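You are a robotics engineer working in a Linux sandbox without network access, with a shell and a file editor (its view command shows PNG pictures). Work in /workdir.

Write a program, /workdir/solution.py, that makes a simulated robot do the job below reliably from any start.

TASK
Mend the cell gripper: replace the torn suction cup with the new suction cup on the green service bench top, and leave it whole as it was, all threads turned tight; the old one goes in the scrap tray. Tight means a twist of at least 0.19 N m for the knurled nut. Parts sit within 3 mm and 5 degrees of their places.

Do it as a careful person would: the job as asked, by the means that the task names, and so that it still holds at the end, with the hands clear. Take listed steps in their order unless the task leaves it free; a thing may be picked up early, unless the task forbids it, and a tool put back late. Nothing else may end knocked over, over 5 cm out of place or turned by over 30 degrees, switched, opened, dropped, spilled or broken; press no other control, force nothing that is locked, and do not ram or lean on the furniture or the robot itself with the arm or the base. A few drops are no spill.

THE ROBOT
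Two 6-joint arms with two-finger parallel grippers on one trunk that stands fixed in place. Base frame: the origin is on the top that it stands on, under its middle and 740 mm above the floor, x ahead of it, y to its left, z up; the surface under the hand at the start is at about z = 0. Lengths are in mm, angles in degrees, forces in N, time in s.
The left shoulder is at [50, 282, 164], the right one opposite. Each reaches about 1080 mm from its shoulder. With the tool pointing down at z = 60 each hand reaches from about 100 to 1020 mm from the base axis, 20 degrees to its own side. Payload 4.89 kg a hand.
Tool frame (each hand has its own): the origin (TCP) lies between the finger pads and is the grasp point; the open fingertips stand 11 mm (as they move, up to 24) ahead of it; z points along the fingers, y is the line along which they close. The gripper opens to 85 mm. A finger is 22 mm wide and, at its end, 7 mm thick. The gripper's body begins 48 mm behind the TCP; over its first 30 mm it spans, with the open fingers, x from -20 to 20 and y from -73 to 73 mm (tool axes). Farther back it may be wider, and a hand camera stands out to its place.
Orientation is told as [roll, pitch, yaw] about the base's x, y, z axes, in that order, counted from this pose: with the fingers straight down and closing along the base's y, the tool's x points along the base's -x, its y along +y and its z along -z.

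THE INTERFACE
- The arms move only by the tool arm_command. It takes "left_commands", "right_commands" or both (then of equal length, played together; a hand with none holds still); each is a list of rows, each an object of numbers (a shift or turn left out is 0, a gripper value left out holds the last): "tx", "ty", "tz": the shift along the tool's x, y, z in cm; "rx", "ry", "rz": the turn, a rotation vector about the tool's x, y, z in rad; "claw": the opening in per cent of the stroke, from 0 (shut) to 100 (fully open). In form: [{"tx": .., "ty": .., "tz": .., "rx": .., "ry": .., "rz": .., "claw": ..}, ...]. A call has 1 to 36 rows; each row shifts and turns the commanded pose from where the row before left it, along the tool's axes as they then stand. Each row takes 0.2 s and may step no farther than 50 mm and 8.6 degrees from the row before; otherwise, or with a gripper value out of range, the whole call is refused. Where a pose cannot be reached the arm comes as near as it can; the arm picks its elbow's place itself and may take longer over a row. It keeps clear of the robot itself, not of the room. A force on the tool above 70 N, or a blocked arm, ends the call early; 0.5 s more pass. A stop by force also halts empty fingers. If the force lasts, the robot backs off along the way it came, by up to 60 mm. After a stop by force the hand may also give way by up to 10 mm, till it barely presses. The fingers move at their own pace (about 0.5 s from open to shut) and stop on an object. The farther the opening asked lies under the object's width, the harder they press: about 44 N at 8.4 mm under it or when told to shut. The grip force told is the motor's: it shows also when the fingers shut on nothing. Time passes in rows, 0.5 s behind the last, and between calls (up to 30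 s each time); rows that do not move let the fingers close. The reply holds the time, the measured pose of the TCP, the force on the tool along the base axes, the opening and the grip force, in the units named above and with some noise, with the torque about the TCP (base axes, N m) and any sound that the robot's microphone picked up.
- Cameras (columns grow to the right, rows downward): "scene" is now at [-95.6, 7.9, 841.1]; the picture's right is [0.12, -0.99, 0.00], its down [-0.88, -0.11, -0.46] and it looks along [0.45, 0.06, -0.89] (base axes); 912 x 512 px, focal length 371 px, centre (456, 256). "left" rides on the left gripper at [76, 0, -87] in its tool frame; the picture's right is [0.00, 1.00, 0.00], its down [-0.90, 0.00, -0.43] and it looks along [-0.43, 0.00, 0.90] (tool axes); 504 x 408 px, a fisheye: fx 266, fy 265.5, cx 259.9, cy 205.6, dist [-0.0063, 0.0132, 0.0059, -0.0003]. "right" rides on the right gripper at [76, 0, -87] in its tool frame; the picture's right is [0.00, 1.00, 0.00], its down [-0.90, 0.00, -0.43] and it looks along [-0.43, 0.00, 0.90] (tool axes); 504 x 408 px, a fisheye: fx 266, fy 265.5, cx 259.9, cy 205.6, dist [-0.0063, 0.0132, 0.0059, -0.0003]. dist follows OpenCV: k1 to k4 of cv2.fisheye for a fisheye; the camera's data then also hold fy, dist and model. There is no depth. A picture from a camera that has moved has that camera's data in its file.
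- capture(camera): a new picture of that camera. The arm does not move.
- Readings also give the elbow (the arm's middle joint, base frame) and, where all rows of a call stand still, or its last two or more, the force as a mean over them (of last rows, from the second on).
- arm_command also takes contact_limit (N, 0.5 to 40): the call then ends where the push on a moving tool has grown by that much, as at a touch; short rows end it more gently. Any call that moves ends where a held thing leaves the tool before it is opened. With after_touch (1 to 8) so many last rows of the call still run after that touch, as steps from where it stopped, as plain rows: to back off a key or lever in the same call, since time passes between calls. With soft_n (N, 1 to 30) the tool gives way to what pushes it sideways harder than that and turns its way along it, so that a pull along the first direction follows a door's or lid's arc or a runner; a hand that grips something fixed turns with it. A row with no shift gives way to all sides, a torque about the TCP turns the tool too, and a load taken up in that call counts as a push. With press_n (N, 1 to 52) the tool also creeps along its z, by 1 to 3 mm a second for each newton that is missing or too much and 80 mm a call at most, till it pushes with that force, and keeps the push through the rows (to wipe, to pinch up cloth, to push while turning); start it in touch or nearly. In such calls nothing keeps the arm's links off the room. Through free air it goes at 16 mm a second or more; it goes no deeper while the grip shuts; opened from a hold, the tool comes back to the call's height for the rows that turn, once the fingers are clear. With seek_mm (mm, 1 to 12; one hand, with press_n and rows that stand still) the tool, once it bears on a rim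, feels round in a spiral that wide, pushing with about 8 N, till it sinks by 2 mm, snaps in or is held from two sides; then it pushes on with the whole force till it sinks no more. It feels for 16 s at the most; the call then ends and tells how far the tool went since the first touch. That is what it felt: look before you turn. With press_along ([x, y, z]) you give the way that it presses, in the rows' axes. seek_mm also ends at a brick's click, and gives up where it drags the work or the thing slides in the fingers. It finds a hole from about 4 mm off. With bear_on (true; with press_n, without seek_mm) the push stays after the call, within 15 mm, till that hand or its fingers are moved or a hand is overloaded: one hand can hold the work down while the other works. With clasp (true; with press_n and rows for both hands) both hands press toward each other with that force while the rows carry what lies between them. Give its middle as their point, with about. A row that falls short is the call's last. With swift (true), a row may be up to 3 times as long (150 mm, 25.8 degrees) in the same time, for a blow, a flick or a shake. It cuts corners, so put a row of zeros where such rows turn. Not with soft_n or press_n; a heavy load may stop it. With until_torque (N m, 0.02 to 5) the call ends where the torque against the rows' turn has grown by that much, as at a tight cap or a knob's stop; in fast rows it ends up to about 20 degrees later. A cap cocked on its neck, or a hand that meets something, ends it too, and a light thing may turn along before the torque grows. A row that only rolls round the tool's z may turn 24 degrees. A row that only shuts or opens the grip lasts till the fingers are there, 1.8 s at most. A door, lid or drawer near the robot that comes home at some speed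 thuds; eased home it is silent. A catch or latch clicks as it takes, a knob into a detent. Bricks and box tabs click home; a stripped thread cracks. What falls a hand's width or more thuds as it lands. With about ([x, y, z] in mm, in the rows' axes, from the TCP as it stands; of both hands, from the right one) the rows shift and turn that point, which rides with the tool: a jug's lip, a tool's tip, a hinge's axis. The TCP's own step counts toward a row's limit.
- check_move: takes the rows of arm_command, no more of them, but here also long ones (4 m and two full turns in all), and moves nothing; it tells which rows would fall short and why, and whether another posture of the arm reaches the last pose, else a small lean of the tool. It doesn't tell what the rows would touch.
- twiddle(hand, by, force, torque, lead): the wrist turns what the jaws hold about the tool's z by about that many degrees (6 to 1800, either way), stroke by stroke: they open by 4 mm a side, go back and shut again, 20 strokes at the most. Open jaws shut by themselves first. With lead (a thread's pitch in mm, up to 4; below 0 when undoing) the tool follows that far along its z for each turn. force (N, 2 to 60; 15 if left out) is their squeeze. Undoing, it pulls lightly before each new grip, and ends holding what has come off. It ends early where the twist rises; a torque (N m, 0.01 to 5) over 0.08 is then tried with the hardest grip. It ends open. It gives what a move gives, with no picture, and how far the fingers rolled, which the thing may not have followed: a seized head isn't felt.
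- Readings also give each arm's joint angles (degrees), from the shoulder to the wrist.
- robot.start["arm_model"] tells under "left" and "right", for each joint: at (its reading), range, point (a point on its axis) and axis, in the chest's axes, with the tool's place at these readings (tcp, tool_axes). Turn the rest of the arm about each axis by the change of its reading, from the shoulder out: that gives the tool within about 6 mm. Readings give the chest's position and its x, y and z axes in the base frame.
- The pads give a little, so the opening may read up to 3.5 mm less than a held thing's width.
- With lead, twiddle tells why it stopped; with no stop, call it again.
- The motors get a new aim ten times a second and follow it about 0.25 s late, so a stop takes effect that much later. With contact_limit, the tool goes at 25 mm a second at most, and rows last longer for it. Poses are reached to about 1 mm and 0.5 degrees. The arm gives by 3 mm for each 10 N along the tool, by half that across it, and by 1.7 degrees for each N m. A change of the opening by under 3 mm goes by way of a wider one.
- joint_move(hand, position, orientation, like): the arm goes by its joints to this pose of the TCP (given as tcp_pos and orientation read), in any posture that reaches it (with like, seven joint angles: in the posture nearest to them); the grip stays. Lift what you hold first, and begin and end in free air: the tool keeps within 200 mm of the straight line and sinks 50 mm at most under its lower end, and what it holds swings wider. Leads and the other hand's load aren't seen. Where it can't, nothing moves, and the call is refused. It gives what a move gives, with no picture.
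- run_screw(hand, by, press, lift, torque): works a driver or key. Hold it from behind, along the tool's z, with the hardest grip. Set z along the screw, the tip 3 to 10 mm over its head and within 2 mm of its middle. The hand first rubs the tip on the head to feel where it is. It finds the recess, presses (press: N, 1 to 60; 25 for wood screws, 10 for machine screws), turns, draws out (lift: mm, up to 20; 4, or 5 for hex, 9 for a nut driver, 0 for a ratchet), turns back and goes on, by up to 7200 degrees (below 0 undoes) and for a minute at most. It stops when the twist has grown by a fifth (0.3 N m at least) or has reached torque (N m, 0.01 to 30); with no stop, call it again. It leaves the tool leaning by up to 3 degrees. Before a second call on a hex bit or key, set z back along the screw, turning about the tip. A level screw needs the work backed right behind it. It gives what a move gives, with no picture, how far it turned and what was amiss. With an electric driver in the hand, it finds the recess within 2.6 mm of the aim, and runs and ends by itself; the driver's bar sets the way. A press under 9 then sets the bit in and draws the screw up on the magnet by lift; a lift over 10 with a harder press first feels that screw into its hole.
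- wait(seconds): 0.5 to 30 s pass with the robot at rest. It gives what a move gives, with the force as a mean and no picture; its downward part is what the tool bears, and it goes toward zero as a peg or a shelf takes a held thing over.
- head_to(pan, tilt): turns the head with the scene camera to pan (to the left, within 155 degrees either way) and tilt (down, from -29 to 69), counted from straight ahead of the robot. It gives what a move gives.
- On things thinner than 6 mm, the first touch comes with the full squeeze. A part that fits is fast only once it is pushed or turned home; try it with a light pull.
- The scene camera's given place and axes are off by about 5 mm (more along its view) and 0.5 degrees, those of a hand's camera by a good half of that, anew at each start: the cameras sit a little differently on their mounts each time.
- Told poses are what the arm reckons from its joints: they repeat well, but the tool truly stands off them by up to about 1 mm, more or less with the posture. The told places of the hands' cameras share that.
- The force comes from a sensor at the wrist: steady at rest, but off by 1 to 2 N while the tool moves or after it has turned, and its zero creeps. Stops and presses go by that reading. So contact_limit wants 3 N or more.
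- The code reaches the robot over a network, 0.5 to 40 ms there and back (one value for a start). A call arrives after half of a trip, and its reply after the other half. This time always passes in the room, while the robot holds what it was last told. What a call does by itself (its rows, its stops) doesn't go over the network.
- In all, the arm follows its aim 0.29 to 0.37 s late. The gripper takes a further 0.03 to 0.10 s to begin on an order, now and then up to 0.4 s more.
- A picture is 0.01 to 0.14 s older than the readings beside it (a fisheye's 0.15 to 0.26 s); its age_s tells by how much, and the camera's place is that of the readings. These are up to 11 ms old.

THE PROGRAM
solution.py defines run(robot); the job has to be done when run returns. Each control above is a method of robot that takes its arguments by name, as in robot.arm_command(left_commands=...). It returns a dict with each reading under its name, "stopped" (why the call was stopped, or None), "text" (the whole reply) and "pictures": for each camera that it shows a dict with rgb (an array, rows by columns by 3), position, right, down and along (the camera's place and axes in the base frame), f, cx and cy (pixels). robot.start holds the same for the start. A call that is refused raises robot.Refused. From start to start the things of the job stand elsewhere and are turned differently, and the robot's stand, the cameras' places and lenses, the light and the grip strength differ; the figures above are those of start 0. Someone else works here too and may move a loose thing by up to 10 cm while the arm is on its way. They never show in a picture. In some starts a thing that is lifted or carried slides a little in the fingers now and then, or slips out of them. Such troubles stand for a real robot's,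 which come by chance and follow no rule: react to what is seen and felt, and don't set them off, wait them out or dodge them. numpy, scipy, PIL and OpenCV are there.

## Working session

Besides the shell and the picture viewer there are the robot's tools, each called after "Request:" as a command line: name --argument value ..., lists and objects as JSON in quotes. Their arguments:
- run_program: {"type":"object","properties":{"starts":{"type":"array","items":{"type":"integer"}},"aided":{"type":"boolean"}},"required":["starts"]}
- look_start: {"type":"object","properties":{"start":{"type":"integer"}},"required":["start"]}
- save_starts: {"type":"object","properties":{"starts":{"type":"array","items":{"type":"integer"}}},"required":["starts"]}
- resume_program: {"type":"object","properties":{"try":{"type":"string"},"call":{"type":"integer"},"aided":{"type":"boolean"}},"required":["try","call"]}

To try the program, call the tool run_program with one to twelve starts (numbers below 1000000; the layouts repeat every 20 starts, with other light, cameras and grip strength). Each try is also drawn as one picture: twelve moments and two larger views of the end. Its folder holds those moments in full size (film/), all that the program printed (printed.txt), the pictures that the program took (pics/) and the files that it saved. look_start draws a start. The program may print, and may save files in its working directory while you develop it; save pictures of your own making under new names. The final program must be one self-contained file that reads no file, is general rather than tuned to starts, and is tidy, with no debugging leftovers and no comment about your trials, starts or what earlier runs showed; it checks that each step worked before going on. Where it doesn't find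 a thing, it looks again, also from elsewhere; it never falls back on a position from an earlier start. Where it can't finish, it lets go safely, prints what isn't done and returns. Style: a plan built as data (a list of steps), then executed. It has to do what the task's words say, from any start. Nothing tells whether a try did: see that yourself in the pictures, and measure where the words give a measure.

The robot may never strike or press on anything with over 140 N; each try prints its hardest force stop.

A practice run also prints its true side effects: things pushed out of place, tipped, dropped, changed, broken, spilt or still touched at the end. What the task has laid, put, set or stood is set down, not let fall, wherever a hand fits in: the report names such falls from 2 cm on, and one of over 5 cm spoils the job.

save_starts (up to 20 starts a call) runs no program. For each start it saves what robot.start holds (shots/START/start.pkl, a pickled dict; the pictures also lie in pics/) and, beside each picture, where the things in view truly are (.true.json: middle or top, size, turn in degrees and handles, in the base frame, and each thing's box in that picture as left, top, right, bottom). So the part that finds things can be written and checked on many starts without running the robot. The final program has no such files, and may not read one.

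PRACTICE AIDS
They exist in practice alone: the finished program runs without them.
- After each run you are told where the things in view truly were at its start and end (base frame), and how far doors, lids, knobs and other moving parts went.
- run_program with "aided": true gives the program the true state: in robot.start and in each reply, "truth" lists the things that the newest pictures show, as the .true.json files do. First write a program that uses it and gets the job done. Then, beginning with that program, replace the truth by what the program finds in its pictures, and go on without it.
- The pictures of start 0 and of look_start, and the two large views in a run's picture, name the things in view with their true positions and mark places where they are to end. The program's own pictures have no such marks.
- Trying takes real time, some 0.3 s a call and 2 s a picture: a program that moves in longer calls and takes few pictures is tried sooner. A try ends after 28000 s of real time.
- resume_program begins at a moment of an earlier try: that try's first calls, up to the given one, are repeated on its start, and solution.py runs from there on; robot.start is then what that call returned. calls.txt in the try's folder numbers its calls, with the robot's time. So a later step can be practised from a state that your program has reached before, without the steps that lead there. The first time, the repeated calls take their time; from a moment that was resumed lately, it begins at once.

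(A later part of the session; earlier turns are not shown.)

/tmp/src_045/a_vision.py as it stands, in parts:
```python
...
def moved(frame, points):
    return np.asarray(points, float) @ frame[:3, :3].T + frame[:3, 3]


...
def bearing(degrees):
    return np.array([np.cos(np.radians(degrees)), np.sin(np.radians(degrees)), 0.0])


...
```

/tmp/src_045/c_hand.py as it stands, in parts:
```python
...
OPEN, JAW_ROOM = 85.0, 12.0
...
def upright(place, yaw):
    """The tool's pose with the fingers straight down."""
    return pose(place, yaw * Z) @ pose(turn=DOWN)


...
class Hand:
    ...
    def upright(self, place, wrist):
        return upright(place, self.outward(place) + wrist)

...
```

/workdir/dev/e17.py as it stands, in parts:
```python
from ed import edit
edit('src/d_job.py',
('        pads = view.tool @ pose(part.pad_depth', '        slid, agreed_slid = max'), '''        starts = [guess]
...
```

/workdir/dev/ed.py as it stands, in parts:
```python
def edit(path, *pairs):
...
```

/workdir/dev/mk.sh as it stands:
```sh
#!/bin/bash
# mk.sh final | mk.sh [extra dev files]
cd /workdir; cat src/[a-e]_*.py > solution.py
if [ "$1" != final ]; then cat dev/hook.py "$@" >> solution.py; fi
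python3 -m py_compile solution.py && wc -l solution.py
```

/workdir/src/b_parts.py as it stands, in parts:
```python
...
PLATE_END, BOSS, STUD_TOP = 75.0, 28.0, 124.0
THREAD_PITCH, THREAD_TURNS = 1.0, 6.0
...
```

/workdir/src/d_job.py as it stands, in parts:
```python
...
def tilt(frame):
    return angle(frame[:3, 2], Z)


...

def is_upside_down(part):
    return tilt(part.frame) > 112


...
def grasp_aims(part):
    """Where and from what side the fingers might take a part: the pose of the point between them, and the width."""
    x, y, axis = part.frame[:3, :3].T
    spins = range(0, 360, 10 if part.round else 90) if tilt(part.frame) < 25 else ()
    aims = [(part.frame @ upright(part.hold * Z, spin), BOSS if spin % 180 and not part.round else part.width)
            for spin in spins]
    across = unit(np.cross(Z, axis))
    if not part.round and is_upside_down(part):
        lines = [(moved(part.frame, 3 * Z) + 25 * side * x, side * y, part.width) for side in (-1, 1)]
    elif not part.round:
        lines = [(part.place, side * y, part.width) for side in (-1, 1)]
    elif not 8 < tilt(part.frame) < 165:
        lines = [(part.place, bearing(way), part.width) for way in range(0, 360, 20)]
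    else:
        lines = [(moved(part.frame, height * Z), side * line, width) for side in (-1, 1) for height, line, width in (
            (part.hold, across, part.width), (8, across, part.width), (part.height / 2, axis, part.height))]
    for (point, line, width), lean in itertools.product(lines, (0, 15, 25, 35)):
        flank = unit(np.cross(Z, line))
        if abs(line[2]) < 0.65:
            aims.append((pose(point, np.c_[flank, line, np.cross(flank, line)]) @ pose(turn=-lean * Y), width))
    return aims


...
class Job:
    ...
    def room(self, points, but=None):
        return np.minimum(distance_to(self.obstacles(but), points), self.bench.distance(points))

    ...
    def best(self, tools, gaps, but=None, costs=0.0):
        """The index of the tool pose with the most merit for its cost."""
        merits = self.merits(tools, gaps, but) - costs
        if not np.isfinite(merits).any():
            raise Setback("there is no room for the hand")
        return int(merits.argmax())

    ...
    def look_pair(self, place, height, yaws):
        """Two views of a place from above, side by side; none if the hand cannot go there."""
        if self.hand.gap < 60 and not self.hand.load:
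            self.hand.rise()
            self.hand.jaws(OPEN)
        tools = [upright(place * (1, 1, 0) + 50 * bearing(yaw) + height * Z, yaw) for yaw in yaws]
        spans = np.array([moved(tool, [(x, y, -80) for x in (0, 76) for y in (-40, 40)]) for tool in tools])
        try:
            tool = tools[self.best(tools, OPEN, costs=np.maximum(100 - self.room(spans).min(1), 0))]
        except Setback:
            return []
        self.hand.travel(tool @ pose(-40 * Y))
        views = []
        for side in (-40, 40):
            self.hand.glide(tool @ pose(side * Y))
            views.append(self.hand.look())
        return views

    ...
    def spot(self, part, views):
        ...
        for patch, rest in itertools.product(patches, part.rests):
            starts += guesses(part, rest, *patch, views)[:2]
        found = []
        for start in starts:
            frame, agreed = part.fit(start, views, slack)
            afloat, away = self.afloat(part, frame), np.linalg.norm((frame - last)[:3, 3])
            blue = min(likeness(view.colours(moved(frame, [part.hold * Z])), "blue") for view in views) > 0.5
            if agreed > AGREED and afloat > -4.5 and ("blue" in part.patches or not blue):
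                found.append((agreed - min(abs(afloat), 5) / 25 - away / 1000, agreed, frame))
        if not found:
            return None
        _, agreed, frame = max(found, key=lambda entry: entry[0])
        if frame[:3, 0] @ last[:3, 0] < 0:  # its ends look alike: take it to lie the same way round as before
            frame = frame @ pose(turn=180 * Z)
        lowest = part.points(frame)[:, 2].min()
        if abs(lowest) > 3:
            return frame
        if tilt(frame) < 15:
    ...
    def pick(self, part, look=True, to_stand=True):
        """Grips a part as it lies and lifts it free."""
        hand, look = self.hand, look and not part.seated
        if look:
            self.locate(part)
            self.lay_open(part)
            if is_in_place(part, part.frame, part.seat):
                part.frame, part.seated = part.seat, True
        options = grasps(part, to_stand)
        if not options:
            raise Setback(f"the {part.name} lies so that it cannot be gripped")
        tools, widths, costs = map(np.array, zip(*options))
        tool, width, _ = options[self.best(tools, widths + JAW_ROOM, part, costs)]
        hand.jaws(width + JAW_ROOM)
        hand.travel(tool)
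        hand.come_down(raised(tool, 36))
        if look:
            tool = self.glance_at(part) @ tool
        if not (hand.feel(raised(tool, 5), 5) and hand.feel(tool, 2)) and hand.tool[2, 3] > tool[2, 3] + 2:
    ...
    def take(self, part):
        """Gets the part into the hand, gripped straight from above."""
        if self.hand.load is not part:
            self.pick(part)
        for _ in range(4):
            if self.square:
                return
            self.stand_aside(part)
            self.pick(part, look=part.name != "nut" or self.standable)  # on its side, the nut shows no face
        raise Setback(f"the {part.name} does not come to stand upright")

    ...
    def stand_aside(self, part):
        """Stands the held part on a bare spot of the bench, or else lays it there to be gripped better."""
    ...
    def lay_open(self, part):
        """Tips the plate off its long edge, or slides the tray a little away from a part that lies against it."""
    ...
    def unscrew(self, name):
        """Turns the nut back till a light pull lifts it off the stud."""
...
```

View /tmp/s.png

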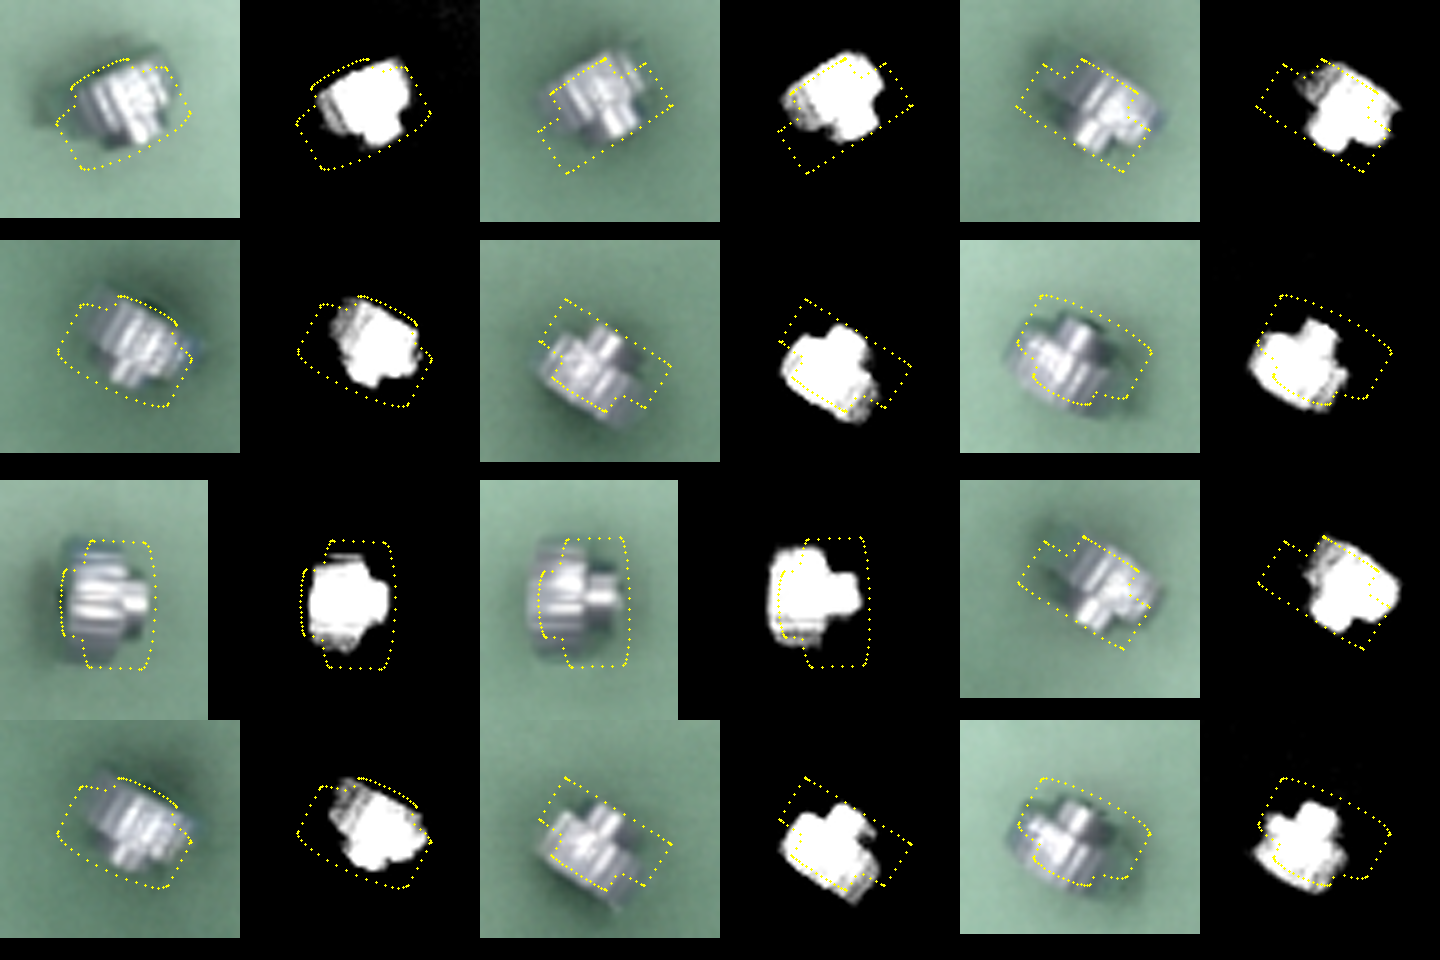

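```bash
cd /workdir; python3 - <<'E'
import glob,re,collections
N={'nut':'knur','plate':'reta','torn cup':'torn','new cup':'suct'}
R=collections.defaultdict(list); nat=0
for f in sorted(glob.glob('runs/0[1-4]*/log.txt')):
    L=open(f).read().split('\n'); forced=False
    for i,l in enumerate(L):
        if 'DROP' in l: forced=True
        m=re.search(r"Setback\('the (.*) slipped out",l)
        if m and '!!' not in L[i-1]:
            pic=next((x for x in L[i:] if 'PIC' in x and N[m[1]] in x),None)
            tcp=re.search(r'\[(-?[\d.]+), (-?[\d.]+), (-?[\d.]+)\]',L[i-1])
            if pic and tcp:
                o=re.search(N[m[1]]+r' \[(.*?)\] t(\d+)',pic)
                if o: R[(m[1],forced)].append(f"{o[1].replace(' ','')}t{o[2]}"+('' if forced else f"(from z{float(tcp[3]):.0f})"))
            forced=False
for k,v in sorted(R.items()): print(k,len(set(v)),' '.join(sorted(set(v))))
E
```

```text
('new cup', False) 3 236,109,26t0(from z176) 456,104,26t0(from z191) 494,-10,26t0(from z174)
('new cup', True) 30 181,-32,26t0 183,142,26t0 218,79,26t0 233,156,26t0 237,109,26t0 238,-18,9t96 246,87,26t0 246,88,26t0 254,25,26t0 264,-11,26t0 266,-42,9t96 281,74,26t0 286,37,26t0 305,134,26t0 306,134,26t0 316,154,26t0 321,85,9t96 332,209,9t96 333,117,9t96 341,25,26t0 350,-34,26t0 357,26,26t0 359,-25,14t74 368,-5,98t48 368,40,26t0 420,74,26t0 456,27,11t103 473,73,9t96 507,52,26t24 525,54,9t91
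('nut', False) 12 112,-168,8t180(from z190) 186,-32,8t0(from z144) 187,-30,8t0(from z134) 192,20,8t0(from z65) 220,17,8t180(from z141) 241,-30,8t0(from z98) 251,180,8t180(from z195) 278,65,8t180(from z66) 282,-31,8t180(from z165) 299,52,8t0(from z190) 431,-73,8t0(from z104) 485,282,8t0(from z44)
('nut', True) 31 -1631,960,-727t90 166,29,8t0 192,-29,8t0 192,19,8t0 209,19,8t0 211,-28,8t0 239,19,8t0 24,23,10t39 240,68,8t0 241,-1,8t0 241,-28,8t0 246,-8,8t0 248,200,10t39 249,-14,8t180 261,-29,8t0 286,20,8t180 287,-77,8t0 304,-97,8t180 318,21,121t0 325,21,8t0 344,-7,8t0 344,34,8t0 368,-29,121t0 373,-34,8t0 400,-71,8t0 407,-100,8t0 408,-51,8t0 408,-52,8t0 424,16,8t180 440,-160,8t180 503,-52,8t0
('plate', False) 16 129,35,10t180(from z229) 206,-157,10t180(from z150) 268,21,98t0(from z162) 368,206,10t0(from z26) 418,21,98t0(from z148) 418,21,98t0(from z228) 419,87,10t0(from z228) 432,45,10t0(from z137) 479,21,10t0(from z135) 485,69,10t0(from z32) 528,13,10t0(from z254) 530,-2,10t0(from z145) 576,-3,10t0(from z97) 576,-4,10t0(from z137) 576,-4,10t0(from z169) 596,14,10t0(from z143)
('plate', True) 35 107,70,10t180 192,69,10t0 215,-18,15t18 268,-29,98t0 282,68,10t0 303,21,10t0 318,-29,98t0 319,-30,98t0 368,-28,98t0 368,-29,98t0 369,21,98t0 395,-28,10t0 406,-64,10t0 418,-79,98t0 418,21,98t0 424,20,10t0 437,65,10t180 459,-83,10t0 465,-37,10t0 476,-14,10t0 481,14,10t180 493,21,10t0 494,21,10t0 520,23,10t0 527,-2,10t0 528,19,10t0 537,38,10t0 541,59,10t0 563,19,10t0 567,-40,10t0 570,-1,10t180 579,19,10t0 590,18,10t0 600,92,10t0 601,37,10t0
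('torn cup', True) 23 254,-129,30t0 262,-60,26t1 267,-81,9t96 268,-132,30t0 268,-17,90t0 268,-185,30t0 280,-195,30t0 317,-116,30t0 317,-169,30t0 318,-67,90t0 319,-170,30t0 320,-170,30t0 326,-102,30t0 357,-71,9t96 361,-165,30t0 362,-165,30t0 364,-28,54t151 368,-17,90t0 368,-67,90t0 370,-219,30t0 373,-64,60t9 418,-17,90t0 418,-93,26t0
```

```bash
cd /workdir; cp /tmp/src_045/*.py src/; python3 - <<'E'
import sys; sys.path.insert(0,'dev')
from ed import edit
edit('src/d_job.py',
'''        lines = [(part.place, side * y, part.width) for side in (-1, 1)]
''','''        lines = [(part.place + higher * axis, side * line, width) for side in (-1, 1)
                 for higher, line, width in ((0, y, part.width), (4, x, BOSS))]
''',
('''        tools = [upright(place * (1, 1, 0) + 50''','''        except Setback:
            return []'''),
'''        stands = np.array(list(itertools.product((50, 80), yaws)))
        tools = [upright(place * (1, 1, 0) + back * bearing(yaw) + height * Z, yaw) for back, yaw in stands]
        spans = np.array([moved(tool, [(x, y, -80) for x in (0, 76) for y in (-40, 40)]) for tool in tools])
        costs = np.maximum(100 - self.room(spans).min(1), 0) + stands[:, 0]
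        try:
            tool = tools[self.best(tools, OPEN, costs=costs)]
''',
'''                found.append((agreed - min(abs(afloat), 5) / 25 - away / 1000, agreed, frame))
''','''                likely = 0.2 * is_over_seat(part, frame) - min(abs(afloat), 5) / 25 - away / 1000
                found.append((agreed + likely, agreed, frame))
''',
'''def is_upside_down(part):
''','''def is_over_seat(part, frame):
    """Whether a part at this pose stands upright on the way to its seat, as it does when it has fallen back."""
    return part.seat is not None and tilt(frame) < 8 and np.linalg.norm((frame - part.seat)[:2, 3]) < 2


def is_upside_down(part):
''',
'''            self.pick(part)
        self.stand_aside(part)

    def tray_holds''','''            self.pick(part)
        if not self.standable:
            self.take(part)
        self.stand_aside(part)

    def tray_holds''')
E
grep SAVED runs/045_start619/log.txt | sed -n 6,8p;  grep SAVED runs/045_start617/log.txt | sed -n 7,9p
```

```text
 130.9  SAVED 83 set_aside nut
 136.7  SAVED 88 set_aside nut
 165.5  SAVED 116 set_aside nut
 148.0  SAVED 93 set_aside plate
 169.6  SAVED 108 set_aside plate
 234.0  SAVED 178 set_aside plate
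```

```bash
cd /workdir; sed -i 's/0) + stands\[:, 0\]/0) + 2 * stands[:, 0]/' src/d_job.py; dev/rs.sh 045_start619:88 045_start617:108
```

```text
1543 solution.py
```

Request:
resume_program --try "045_start619" --call 88 --aided true

```text
start 619: the program ran to its end; ended at 710 s after 467 calls; force stops 0; side effects: none; picture: runs/046_start619/film.png
truly, at the start (base frame, mm): suction cup middle [318.0, 59.0, 90.0], turned -90.0 degrees; suction cup middle [318.0, 80.0, 90.0], turned -90.0 degrees; suction cup middle [260.0, -42.0, 26.0], turned -4.0 degrees; suction cup middle [318.0, -37.0, 90.0], turned -90.0 degrees; retaining plate middle [318.0, 21.0, 98.0], turned -90.0 degrees; knurled nut middle [318.0, 21.0, 115.0], turned -90.0 degrees; torn suction cup middle [318.0, -17.0, 90.0], turned -90.0 degrees; grip scrap top [318.0, -169.0, 4.0], turned -90.0 degrees; scrap tray middle [318.0, -169.0, 18.0], turned -90.0 degrees
truly, at the end (base frame, mm): suction cup middle [318.0, 59.0, 90.0], turned -90.0 degrees; suction cup middle [318.0, 79.0, 90.0], turned -90.0 degrees; suction cup middle [317.0, -17.0, 90.0], turned 62.0 degrees; suction cup middle [318.0, -38.0, 90.0], turned -90.0 degrees; retaining plate middle [317.0, 21.0, 98.0], turned -90.0 degrees; knurled nut middle [318.0, 21.0, 115.0], turned -129.0 degrees; torn suction cup middle [319.0, -170.0, 30.0], turned -101.0 degrees; grip scrap top [318.0, -169.0, 4.0], turned -90.0 degrees; scrap tray middle [318.0, -169.0, 18.0], turned -90.0 degrees
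set the nut aside: the nut does not lift freely
set the nut aside: the nut does not lift freely
set the nut aside: the nut does not lift freely
set the nut aside: the nut does not lift freely
set the retaining plate aside: the plate slipped out of the fingers
The nut is tight at 0.30 N m.
The cell gripper is mended.
```

Request:
resume_program --try "045_start617" --call 108 --aided true

```text
start 617: the program ran to its end; ended at 616 s after 343 calls; force stops 0; side effects: none; picture: runs/047_start617/film.png
truly, at the start (base frame, mm): suction cup middle [318.0, 59.0, 90.0], turned -90.0 degrees; suction cup middle [318.0, 80.0, 90.0], turned -90.0 degrees; suction cup middle [234.0, 156.0, 26.0], turned 115.0 degrees; suction cup middle [318.0, -37.0, 90.0], turned -90.0 degrees; retaining plate middle [318.0, 21.0, 98.0], turned -90.0 degrees; knurled nut middle [318.0, 21.0, 115.0], turned -90.0 degrees; torn suction cup middle [318.0, -17.0, 90.0], turned -90.0 degrees; grip scrap top [318.0, -169.0, 4.0], turned -90.0 degrees; scrap tray middle [318.0, -169.0, 18.0], turned -90.0 degrees
truly, at the end (base frame, mm): suction cup middle [318.0, 59.0, 90.0], turned -90.0 degrees; suction cup middle [318.0, 79.0, 90.0], turned -90.0 degrees; suction cup middle [318.0, -17.0, 90.0], turned 107.0 degrees; suction cup middle [318.0, -38.0, 90.0], turned -90.0 degrees; retaining plate middle [319.0, 21.0, 98.0], turned -90.0 degrees; knurled nut middle [318.0, 21.0, 115.0], turned -111.0 degrees; torn suction cup middle [318.0, -169.0, 30.0], turned -100.0 degrees; grip scrap top [318.0, -169.0, 4.0], turned -90.0 degrees; scrap tray middle [318.0, -169.0, 18.0], turned -90.0 degrees
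The nut is tight at 0.35 N m.
The cell gripper is mended.
```

```bash
cd /workdir; python3 - <<'E'
import sys; sys.path.insert(0,'dev')
from ed import edit
edit('src/d_job.py',
'''            self.lay_open(part)
            if is_in_place''','''            self.lay_open(part)
            if part.name == "nut" and is_over_seat(part, part.frame):  # its thread may have caught
                part.seated, self.undone = True, 360 * THREAD_TURNS
                self.unscrew(part.name)
                return
            if is_in_place''')
E
dev/rs.sh 045_start619:88
```

```text
1547 solution.py
```

Request:
resume_program --try "045_start619" --call 88 --aided true

```text
start 619: the program ran to its end; ended at 626 s after 389 calls; force stops 0; side effects: none; picture: runs/048_start619/film.png
truly, at the start (base frame, mm): suction cup middle [318.0, 59.0, 90.0], turned -90.0 degrees; suction cup middle [318.0, 80.0, 90.0], turned -90.0 degrees; suction cup middle [260.0, -42.0, 26.0], turned -4.0 degrees; suction cup middle [318.0, -37.0, 90.0], turned -90.0 degrees; retaining plate middle [318.0, 21.0, 98.0], turned -90.0 degrees; knurled nut middle [318.0, 21.0, 115.0], turned -90.0 degrees; torn suction cup middle [318.0, -17.0, 90.0], turned -90.0 degrees; grip scrap top [318.0, -169.0, 4.0], turned -90.0 degrees; scrap tray middle [318.0, -169.0, 18.0], turned -90.0 degrees
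truly, at the end (base frame, mm): suction cup middle [318.0, 59.0, 90.0], turned -90.0 degrees; suction cup middle [318.0, 79.0, 90.0], turned -90.0 degrees; suction cup middle [318.0, -17.0, 90.0], turned -78.0 degrees; suction cup middle [318.0, -38.0, 90.0], turned -90.0 degrees; retaining plate middle [318.0, 21.0, 98.0], turned -90.0 degrees; knurled nut middle [318.0, 21.0, 115.0], turned -85.0 degrees; torn suction cup middle [319.0, -169.0, 30.0], turned -100.0 degrees; grip scrap top [318.0, -169.0, 4.0], turned -90.0 degrees; scrap tray middle [318.0, -169.0, 18.0], turned -90.0 degrees
set the retaining plate aside: the plate slipped out of the fingers
The nut is tight at 0.32 N m.
The cell gripper is mended.
```

```bash
cd /workdir; cp -r src /tmp/src_049; dev/mk.sh dev/inj.py
```

```text
1573 solution.py
```

Request:
run_program --starts '[701,703,704,706,712,715,716,718,708,710,713,717]' --aided true

```text
start 701: the program ran to its end; ended at 570 s after 439 calls; force stops 0; side effects: none; picture: runs/049_start701/film.png
truly, at the start (base frame, mm): suction cup middle [318.0, 9.0, 90.0], turned -90.0 degrees; suction cup middle [318.0, 30.0, 90.0], turned -90.0 degrees; suction cup middle [419.0, 74.0, 26.0], turned 137.0 degrees; suction cup middle [318.0, -87.0, 90.0], turned -90.0 degrees; retaining plate middle [318.0, -29.0, 98.0], turned -90.0 degrees; knurled nut middle [318.0, -29.0, 115.0], turned -90.0 degrees; torn suction cup middle [318.0, -67.0, 90.0], turned -90.0 degrees; grip scrap top [358.0, -178.0, 4.0], turned 106.0 degrees; scrap tray middle [358.0, -178.0, 18.0], turned 106.0 degrees
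truly, at the end (base frame, mm): suction cup middle [318.0, 9.0, 90.0], turned -90.0 degrees; suction cup middle [318.0, 29.0, 90.0], turned -90.0 degrees; suction cup middle [318.0, -67.0, 90.0], turned 106.0 degrees; suction cup middle [318.0, -88.0, 90.0], turned -90.0 degrees; retaining plate middle [318.0, -29.0, 98.0], turned -90.0 degrees; knurled nut middle [318.0, -29.0, 115.0], turned -137.0 degrees; torn suction cup middle [359.0, -178.0, 30.0], turned -85.0 degrees; grip scrap top [358.0, -178.0, 4.0], turned 106.0 degrees; scrap tray middle [358.0, -178.0, 18.0], turned 106.0 degrees
set the nut aside: the nut slipped out of the fingers
put the retaining plate back: the plate slipped out of the fingers
The nut is tight at 0.30 N m.
The cell gripper is mended.

start 703: the program ran to its end; ended at 698 s after 520 calls; force stops 0; side effects: none; picture: runs/049_start703/film.png
truly, at the start (base frame, mm): suction cup middle [318.0, 59.0, 90.0], turned -90.0 degrees; suction cup middle [318.0, 80.0, 90.0], turned -90.0 degrees; suction cup middle [448.0, 38.0, 26.0], turned 108.0 degrees; suction cup middle [318.0, -37.0, 90.0], turned -90.0 degrees; retaining plate middle [318.0, 21.0, 98.0], turned -90.0 degrees; knurled nut middle [318.0, 21.0, 115.0], turned -90.0 degrees; torn suction cup middle [318.0, -17.0, 90.0], turned -90.0 degrees; grip scrap top [318.0, -169.0, 4.0], turned -90.0 degrees; scrap tray middle [318.0, -169.0, 18.0], turned -90.0 degrees
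truly, at the end (base frame, mm): suction cup middle [318.0, 59.0, 90.0], turned -90.0 degrees; suction cup middle [318.0, 80.0, 90.0], turned -90.0 degrees; suction cup middle [318.0, -16.0, 90.0], turned 101.0 degrees; suction cup middle [318.0, -38.0, 90.0], turned -90.0 degrees; retaining plate middle [318.0, 21.0, 98.0], turned -90.0 degrees; knurled nut middle [318.0, 21.0, 115.0], turned -125.0 degrees; torn suction cup middle [319.0, -169.0, 30.0], turned -101.0 degrees; grip scrap top [318.0, -169.0, 4.0], turned -90.0 degrees; scrap tray middle [318.0, -169.0, 18.0], turned -90.0 degrees
set the nut on its stud: the nut slipped out of the fingers
set the nut on its stud: the nut is no longer where it was seen
The nut is tight at 0.33 N m.
The cell gripper is mended.

start 704: the program ran to its end; ended at 1010 s after 778 calls; force stops 0; side effects: none; picture: runs/049_start704/film.png
truly, at the start (base frame, mm): suction cup middle [368.0, 59.0, 90.0], turned -90.0 degrees; suction cup middle [368.0, 80.0, 90.0], turned -90.0 degrees; suction cup middle [282.0, 74.0, 26.0], turned 27.0 degrees; suction cup middle [368.0, -37.0, 90.0], turned -90.0 degrees; retaining plate middle [368.0, 21.0, 98.0], turned -90.0 degrees; knurled nut middle [368.0, 21.0, 115.0], turned -90.0 degrees; torn suction cup middle [368.0, -17.0, 90.0], turned -90.0 degrees; grip scrap top [326.0, -102.0, 4.0], turned 180.0 degrees
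truly, at the end (base frame, mm): suction cup middle [368.0, 59.0, 90.0], turned -90.0 degrees; suction cup middle [368.0, 79.0, 90.0], turned -90.0 degrees; suction cup middle [369.0, -18.0, 90.0], turned 76.0 degrees; suction cup middle [368.0, -37.0, 90.0], turned -90.0 degrees; retaining plate middle [368.0, 21.0, 98.0], turned -90.0 degrees; knurled nut middle [368.0, 21.0, 115.0], turned 12.0 degrees; torn suction cup middle [328.0, -121.0, 30.0], turned -87.0 degrees; grip scrap top [327.0, -108.0, 4.0], turned -176.0 degrees; scrap tray middle [327.0, -108.0, 18.0], turned -176.0 degrees
set the nut aside: the nut slipped out of the fingers
set the retaining plate aside: the plate slipped out of the fingers
seat the new cup: the new cup slipped out of the fingers
put the retaining plate back: the plate is no longer where it was seen
put the retaining plate back: the plate slipped out of the fingers
set the nut on its stud: the nut slipped out of the fingers
set the nut on its stud: the nut slipped out of the fingers
set the nut on its stud: the nut slipped out of the fingers
set the nut on its stud: the nut is no longer where it was seen
set the nut on its stud: the fingers met something on the way to the nut
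set the nut on its stud: the fingers met something on the way to the nut
set the nut on its stud: the fingers met something on the way to the nut
set the nut on its stud: the fingers met something on the way to the nut
The nut is tight at 0.32 N m.
The cell gripper is mended.

start 706: the program ran to its end; ended at 1011 s after 789 calls; force stops 0; side effects: none; picture: runs/049_start706/film.png
truly, at the start (base frame, mm): suction cup middle [318.0, 59.0, 90.0], turned -90.0 degrees; suction cup middle [318.0, 80.0, 90.0], turned -90.0 degrees; suction cup middle [254.0, 25.0, 26.0], turned -126.0 degrees; suction cup middle [318.0, -37.0, 90.0], turned -90.0 degrees; retaining plate middle [318.0, 21.0, 98.0], turned -90.0 degrees; knurled nut middle [318.0, 21.0, 115.0], turned -90.0 degrees; torn suction cup middle [318.0, -17.0, 90.0], turned -90.0 degrees; grip scrap top [308.0, -126.0, 4.0], turned -14.0 degrees
truly, at the end (base frame, mm): suction cup middle [318.0, 59.0, 90.0], turned -90.0 degrees; suction cup middle [318.0, 79.0, 90.0], turned -90.0 degrees; suction cup middle [318.0, -17.0, 90.0], turned 100.0 degrees; suction cup middle [318.0, -38.0, 90.0], turned -90.0 degrees; retaining plate middle [319.0, 21.0, 98.0], turned -90.0 degrees; knurled nut middle [318.0, 21.0, 115.0], turned 153.0 degrees; torn suction cup middle [313.0, -132.0, 30.0], turned -141.0 degrees; grip scrap top [311.0, -133.0, 4.0], turned -11.0 degrees; scrap tray middle [311.0, -133.0, 18.0], turned -11.0 degrees
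set the nut aside: the nut slipped out of the fingers
set the retaining plate aside: the plate slipped out of the fingers
seat the new cup: the new cup slipped out of the fingers
set the nut on its stud: the nut is no longer where it was seen
set the nut on its stud: the nut has swung round in the fingers
set the nut on its stud: the nut slipped out of the fingers
The nut is tight at 0.31 N m.
The cell gripper is mended.

start 712: the program ran to its end; ended at 765 s after 544 calls; force stops 0; side effects: none; picture: runs/049_start712/film.png
truly, at the start (base frame, mm): suction cup middle [268.0, 9.0, 90.0], turned -90.0 degrees; suction cup middle [268.0, 30.0, 90.0], turned -90.0 degrees; suction cup middle [369.0, 40.0, 26.0], turned 92.0 degrees; suction cup middle [268.0, -87.0, 90.0], turned -90.0 degrees; retaining plate middle [268.0, -29.0, 98.0], turned -90.0 degrees; knurled nut middle [268.0, -29.0, 115.0], turned -90.0 degrees; torn suction cup middle [268.0, -67.0, 90.0], turned -90.0 degrees; grip scrap top [268.0, -219.0, 4.0], turned -90.0 degrees
truly, at the end (base frame, mm): suction cup middle [268.0, 9.0, 90.0], turned -90.0 degrees; suction cup middle [268.0, 29.0, 90.0], turned -90.0 degrees; suction cup middle [268.0, -67.0, 90.0], turned -66.0 degrees; suction cup middle [268.0, -88.0, 90.0], turned -90.0 degrees; retaining plate middle [268.0, -29.0, 98.0], turned -90.0 degrees; knurled nut middle [268.0, -29.0, 115.0], turned -78.0 degrees; torn suction cup middle [268.0, -220.0, 30.0], turned -101.0 degrees; grip scrap top [268.0, -219.0, 4.0], turned -90.0 degrees; scrap tray middle [268.0, -219.0, 18.0], turned -90.0 degrees
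set the nut aside: the nut slipped out of the fingers
set the retaining plate aside: the plate slipped out of the fingers
seat the new cup: the new cup slipped out of the fingers
The nut is tight at 0.32 N m.
The cell gripper is mended.

start 715: the program ran to its end; ended at 541 s after 421 calls; force stops 0; side effects: none; picture: runs/049_start715/film.png
truly, at the start (base frame, mm): suction cup middle [268.0, 59.0, 90.0], turned -90.0 degrees; suction cup middle [268.0, 80.0, 90.0], turned -90.0 degrees; suction cup middle [165.0, -38.0, 26.0], turned -149.0 degrees; suction cup middle [268.0, -37.0, 90.0], turned -90.0 degrees; retaining plate middle [268.0, 21.0, 98.0], turned -90.0 degrees; knurled nut middle [268.0, 21.0, 115.0], turned -90.0 degrees; torn suction cup middle [268.0, -17.0, 90.0], turned -90.0 degrees; grip scrap top [253.0, -129.0, 4.0], turned 4.0 degrees
truly, at the end (base frame, mm): suction cup middle [268.0, 59.0, 90.0], turned -90.0 degrees; suction cup middle [268.0, 79.0, 90.0], turned -90.0 degrees; suction cup middle [268.0, -18.0, 90.0], turned 166.0 degrees; suction cup middle [268.0, -38.0, 90.0], turned -90.0 degrees; retaining plate middle [269.0, 21.0, 98.0], turned -90.0 degrees; knurled nut middle [268.0, 21.0, 115.0], turned -80.0 degrees; torn suction cup middle [253.0, -130.0, 30.0], turned -145.0 degrees; grip scrap top [253.0, -129.0, 4.0], turned 4.0 degrees; scrap tray middle [253.0, -129.0, 18.0], turned 4.0 degrees
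set the retaining plate aside: the plate slipped out of the fingers
The nut is tight at 0.35 N m.
The cell gripper is mended.

start 716: the program ran to its end; ended at 751 s after 566 calls; force stops 0; side effects: none; picture: runs/049_start716/film.png
truly, at the start (base frame, mm): suction cup middle [418.0, -41.0, 90.0], turned -90.0 degrees; suction cup middle [418.0, -20.0, 90.0], turned -90.0 degrees; suction cup middle [479.0, -10.0, 26.0], turned 81.0 degrees; suction cup middle [418.0, -137.0, 90.0], turned -90.0 degrees; retaining plate middle [418.0, -79.0, 98.0], turned -90.0 degrees; knurled nut middle [418.0, -79.0, 115.0], turned -90.0 degrees; torn suction cup middle [418.0, -117.0, 90.0], turned -90.0 degrees; grip scrap top [418.0, -269.0, 4.0], turned -90.0 degrees; scrap tray middle [418.0, -269.0, 18.0], turned -90.0 degrees
truly, at the end (base frame, mm): suction cup middle [418.0, -41.0, 90.0], turned -90.0 degrees; suction cup middle [418.0, -21.0, 90.0], turned -90.0 degrees; suction cup middle [418.0, -117.0, 90.0], turned 110.0 degrees; suction cup middle [418.0, -138.0, 90.0], turned -90.0 degrees; retaining plate middle [703.0, -8.0, 16.0], turned -91.0 degrees; knurled nut middle [286.0, -76.0, 8.0], turned -52.0 degrees; torn suction cup middle [418.0, -270.0, 30.0], turned -100.0 degrees; grip scrap top [419.0, -269.0, 4.0], turned -90.0 degrees; scrap tray middle [419.0, -269.0, 18.0], turned -90.0 degrees
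set the nut aside: the nut slipped out of the fingers
seat the new cup: the new cup slipped out of the fingers
put the retaining plate back: the plate slipped out of the fingers
put the retaining plate back: the fingers met something on the way to the plate
put the retaining plate back: the fingers met something on the way to the plate
put the retaining plate back: the plate is no longer where it was seen
put the retaining plate back: the fingers met something on the way to the plate
put the retaining plate back: the fingers met something on the way to the plate
put the retaining plate back: the fingers met something on the way to the plate
put the retaining plate back: there is no room for the hand
put the retaining plate back: there is no room for the hand
put the retaining plate back: there is no room for the hand
Not done: put the retaining plate back; set the nut on its stud; turn the nut tight; check the finished work

start 718: the program ran to its end; ended at 630 s after 475 calls; force stops 0; side effects: none; picture: runs/049_start718/film.png
truly, at the start (base frame, mm): suction cup middle [368.0, 9.0, 90.0], turned -90.0 degrees; suction cup middle [368.0, 30.0, 90.0], turned -90.0 degrees; suction cup middle [236.0, 108.0, 26.0], turned 47.0 degrees; suction cup middle [368.0, -87.0, 90.0], turned -90.0 degrees; retaining plate middle [368.0, -29.0, 98.0], turned -90.0 degrees; knurled nut middle [368.0, -29.0, 115.0], turned -90.0 degrees; torn suction cup middle [368.0, -67.0, 90.0], turned -90.0 degrees; grip scrap top [368.0, -219.0, 4.0], turned -90.0 degrees; scrap tray middle [368.0, -219.0, 18.0], turned -90.0 degrees
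truly, at the end (base frame, mm): suction cup middle [368.0, 9.0, 90.0], turned -90.0 degrees; suction cup middle [368.0, 30.0, 90.0], turned -90.0 degrees; suction cup middle [368.0, -67.0, 90.0], turned 46.0 degrees; suction cup middle [368.0, -87.0, 90.0], turned -90.0 degrees; retaining plate middle [369.0, -29.0, 98.0], turned -90.0 degrees; knurled nut middle [368.0, -29.0, 115.0], turned -139.0 degrees; torn suction cup middle [368.0, -220.0, 30.0], turned -100.0 degrees; grip scrap top [368.0, -219.0, 4.0], turned -90.0 degrees; scrap tray middle [368.0, -219.0, 18.0], turned -90.0 degrees
set the nut aside: the nut slipped out of the fingers
put the retaining plate back: the plate is no longer where it was seen
put the retaining plate back: the plate slipped out of the fingers
The nut is tight at 0.33 N m.
The cell gripper is mended.

start 708: the program ran to its end; ended at 838 s after 624 calls; force stops 0; side effects: none; picture: runs/049_start708/film.png
truly, at the start (base frame, mm): suction cup middle [418.0, 59.0, 90.0], turned -90.0 degrees; suction cup middle [418.0, 80.0, 90.0], turned -90.0 degrees; suction cup middle [341.0, 24.0, 26.0], turned -46.0 degrees; suction cup middle [418.0, -37.0, 90.0], turned -90.0 degrees; retaining plate middle [418.0, 21.0, 98.0], turned -90.0 degrees; knurled nut middle [418.0, 21.0, 115.0], turned -90.0 degrees; torn suction cup middle [418.0, -17.0, 90.0], turned -90.0 degrees; grip scrap top [418.0, -169.0, 4.0], turned -90.0 degrees; scrap tray middle [418.0, -169.0, 18.0], turned -90.0 degrees
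truly, at the end (base frame, mm): suction cup middle [418.0, 59.0, 90.0], turned -90.0 degrees; suction cup middle [418.0, 79.0, 90.0], turned -90.0 degrees; suction cup middle [418.0, -17.0, 90.0], turned -119.0 degrees; suction cup middle [418.0, -38.0, 90.0], turned -90.0 degrees; retaining plate middle [418.0, 21.0, 98.0], turned -90.0 degrees; knurled nut middle [418.0, 21.0, 115.0], turned -97.0 degrees; torn suction cup middle [419.0, -169.0, 30.0], turned -105.0 degrees; grip scrap top [418.0, -169.0, 4.0], turned -90.0 degrees; scrap tray middle [418.0, -169.0, 18.0], turned -90.0 degrees
set the nut aside: the nut slipped out of the fingers
set the retaining plate aside: the plate slipped out of the fingers
put the torn cup in the scrap tray: the torn cup slipped out of the fingers
seat the new cup: the new cup slipped out of the fingers
seat the new cup: the new cup slipped out of the fingers
The nut is tight at 0.35 N m.
The cell gripper is mended.

start 710: the program ran to its end; ended at 1038 s after 768 calls; force stops 0; side effects: none; picture: runs/049_start710/film.png
truly, at the start (base frame, mm): suction cup middle [418.0, 59.0, 90.0], turned -90.0 degrees; suction cup middle [418.0, 80.0, 90.0], turned -90.0 degrees; suction cup middle [278.0, 103.0, 26.0], turned -21.0 degrees; suction cup middle [418.0, -37.0, 90.0], turned -90.0 degrees; retaining plate middle [418.0, 21.0, 98.0], turned -90.0 degrees; knurled nut middle [418.0, 21.0, 115.0], turned -90.0 degrees; torn suction cup middle [418.0, -17.0, 90.0], turned -90.0 degrees; grip scrap top [458.0, -101.0, 4.0], turned -179.0 degrees; battery cell middle [404.0, 511.0, 37.0], turned 107.0 degrees; battery cell middle [404.0, 543.0, 37.0], turned 40.0 degrees; scrap tray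 middle [458.0, -101.0, 18.0], turned -179.0 degrees; battery cell middle [340.0, 511.0, 37.0], turned 65.0 degrees; battery cell middle [404.0, 575.0, 37.0], turned -27.0 degrees
truly, at the end (base frame, mm): suction cup middle [418.0, 59.0, 90.0], turned -90.0 degrees; suction cup middle [418.0, 79.0, 90.0], turned -90.0 degrees; suction cup middle [418.0, -17.0, 90.0], turned 1.0 degrees; suction cup middle [418.0, -38.0, 90.0], turned -90.0 degrees; retaining plate middle [455.0, 171.0, 16.0], turned -91.0 degrees; knurled nut middle [287.0, 21.0, 8.0], turned 19.0 degrees; torn suction cup middle [459.0, -113.0, 30.0], turned -101.0 degrees; grip scrap top [458.0, -101.0, 4.0], turned -179.0 degrees; scrap tray middle [458.0, -101.0, 18.0], turned -179.0 degrees; battery cell middle [404.0, 511.0, 37.0], turned 107.0 degrees; battery cell middle [340.0, 511.0, 37.0], turned 65.0 degrees
set the nut aside: the nut slipped out of the fingers
set the retaining plate aside: the plate slipped out of the fingers
seat the new cup: the new cup slipped out of the fingers
put the retaining plate back: the fingers met something on the way to the plate
put the retaining plate back: the fingers met something on the way to the plate
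put the retaining plate back: the fingers met something on the way to the plate
put the retaining plate back: the fingers met something on the way to the plate
put the retaining plate back: the fingers met something on the way to the plate
put the retaining plate back: the fingers met something on the way to the plate
put the retaining plate back: the fingers met something on the way to the plate
put the retaining plate back: the fingers met something on the way to the plate
put the retaining plate back: the fingers met something on the way to the plate
put the retaining plate back: the fingers met something on the way to the plate
Not done: put the retaining plate back; set the nut on its stud; turn the nut tight; check the finished work

start 713: the program ran to its end; ended at 820 s after 570 calls; force stops 0; side effects: none; picture: runs/049_start713/film.png
truly, at the start (base frame, mm): suction cup middle [368.0, 9.0, 90.0], turned -90.0 degrees; suction cup middle [368.0, 30.0, 90.0], turned -90.0 degrees; suction cup middle [344.0, 166.0, 27.0], turned 140.0 degrees; suction cup middle [368.0, -87.0, 90.0], turned -90.0 degrees; retaining plate middle [368.0, -29.0, 98.0], turned -90.0 degrees; knurled nut middle [368.0, -29.0, 115.0], turned -90.0 degrees; torn suction cup middle [368.0, -67.0, 90.0], turned -90.0 degrees; grip scrap top [368.0, -219.0, 4.0], turned -90.0 degrees; scrap tray middle [368.0, -219.0, 18.0], turned -90.0 degrees
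truly, at the end (base frame, mm): suction cup middle [368.0, 9.0, 90.0], turned -90.0 degrees; suction cup middle [368.0, 29.0, 90.0], turned -90.0 degrees; suction cup middle [368.0, -67.0, 90.0], turned 85.0 degrees; suction cup middle [368.0, -88.0, 90.0], turned -90.0 degrees; retaining plate middle [368.0, -29.0, 98.0], turned -90.0 degrees; knurled nut middle [368.0, -29.0, 115.0], turned -100.0 degrees; torn suction cup middle [369.0, -220.0, 30.0], turned -101.0 degrees; grip scrap top [368.0, -219.0, 4.0], turned -90.0 degrees; scrap tray middle [368.0, -219.0, 18.0], turned -90.0 degrees
set the retaining plate aside: the plate slipped out of the fingers
seat the new cup: the new cup slipped out of the fingers
seat the new cup: the new cup slipped out of the fingers
set the nut on its stud: the nut slipped out of the fingers
The nut is tight at 0.30 N m.
The cell gripper is mended.

start 717: the program ran to its end; ended at 844 s after 681 calls; force stops 0; side effects: none; picture: runs/049_start717/film.png
truly, at the start (base frame, mm): suction cup middle [318.0, 59.0, 90.0], turned -90.0 degrees; suction cup middle [318.0, 80.0, 90.0], turned -90.0 degrees; suction cup middle [234.0, 156.0, 26.0], turned 115.0 degrees; suction cup middle [318.0, -37.0, 90.0], turned -90.0 degrees; retaining plate middle [318.0, 21.0, 98.0], turned -90.0 degrees; knurled nut middle [318.0, 21.0, 115.0], turned -90.0 degrees; torn suction cup middle [318.0, -17.0, 90.0], turned -90.0 degrees; grip scrap top [318.0, -169.0, 4.0], turned -90.0 degrees; scrap tray middle [318.0, -169.0, 18.0], turned -90.0 degrees
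truly, at the end (base frame, mm): suction cup middle [318.0, 59.0, 90.0], turned -90.0 degrees; suction cup middle [318.0, 79.0, 90.0], turned -90.0 degrees; suction cup middle [318.0, -18.0, 90.0], turned 165.0 degrees; suction cup middle [318.0, -38.0, 90.0], turned -90.0 degrees; retaining plate middle [318.0, 21.0, 98.0], turned -90.0 degrees; knurled nut middle [318.0, 21.0, 115.0], turned -90.0 degrees; torn suction cup middle [319.0, -177.0, 13.0], turned -26.0 degrees; grip scrap top [317.0, -175.0, 4.0], turned -87.0 degrees; scrap tray middle [317.0, -175.0, 18.0], turned -87.0 degrees
set the nut aside: the nut slipped out of the fingers
set the retaining plate aside: the plate slipped out of the fingers
put the torn cup in the scrap tray: the torn cup slipped out of the fingers
put the torn cup in the scrap tray: the fingers met something on the way to the torn cup
put the torn cup in the scrap tray: the fingers met something on the way to the torn cup
seat the new cup: the new cup slipped out of the fingers
The nut is tight at 0.33 N m.
The cell gripper is mended.
```

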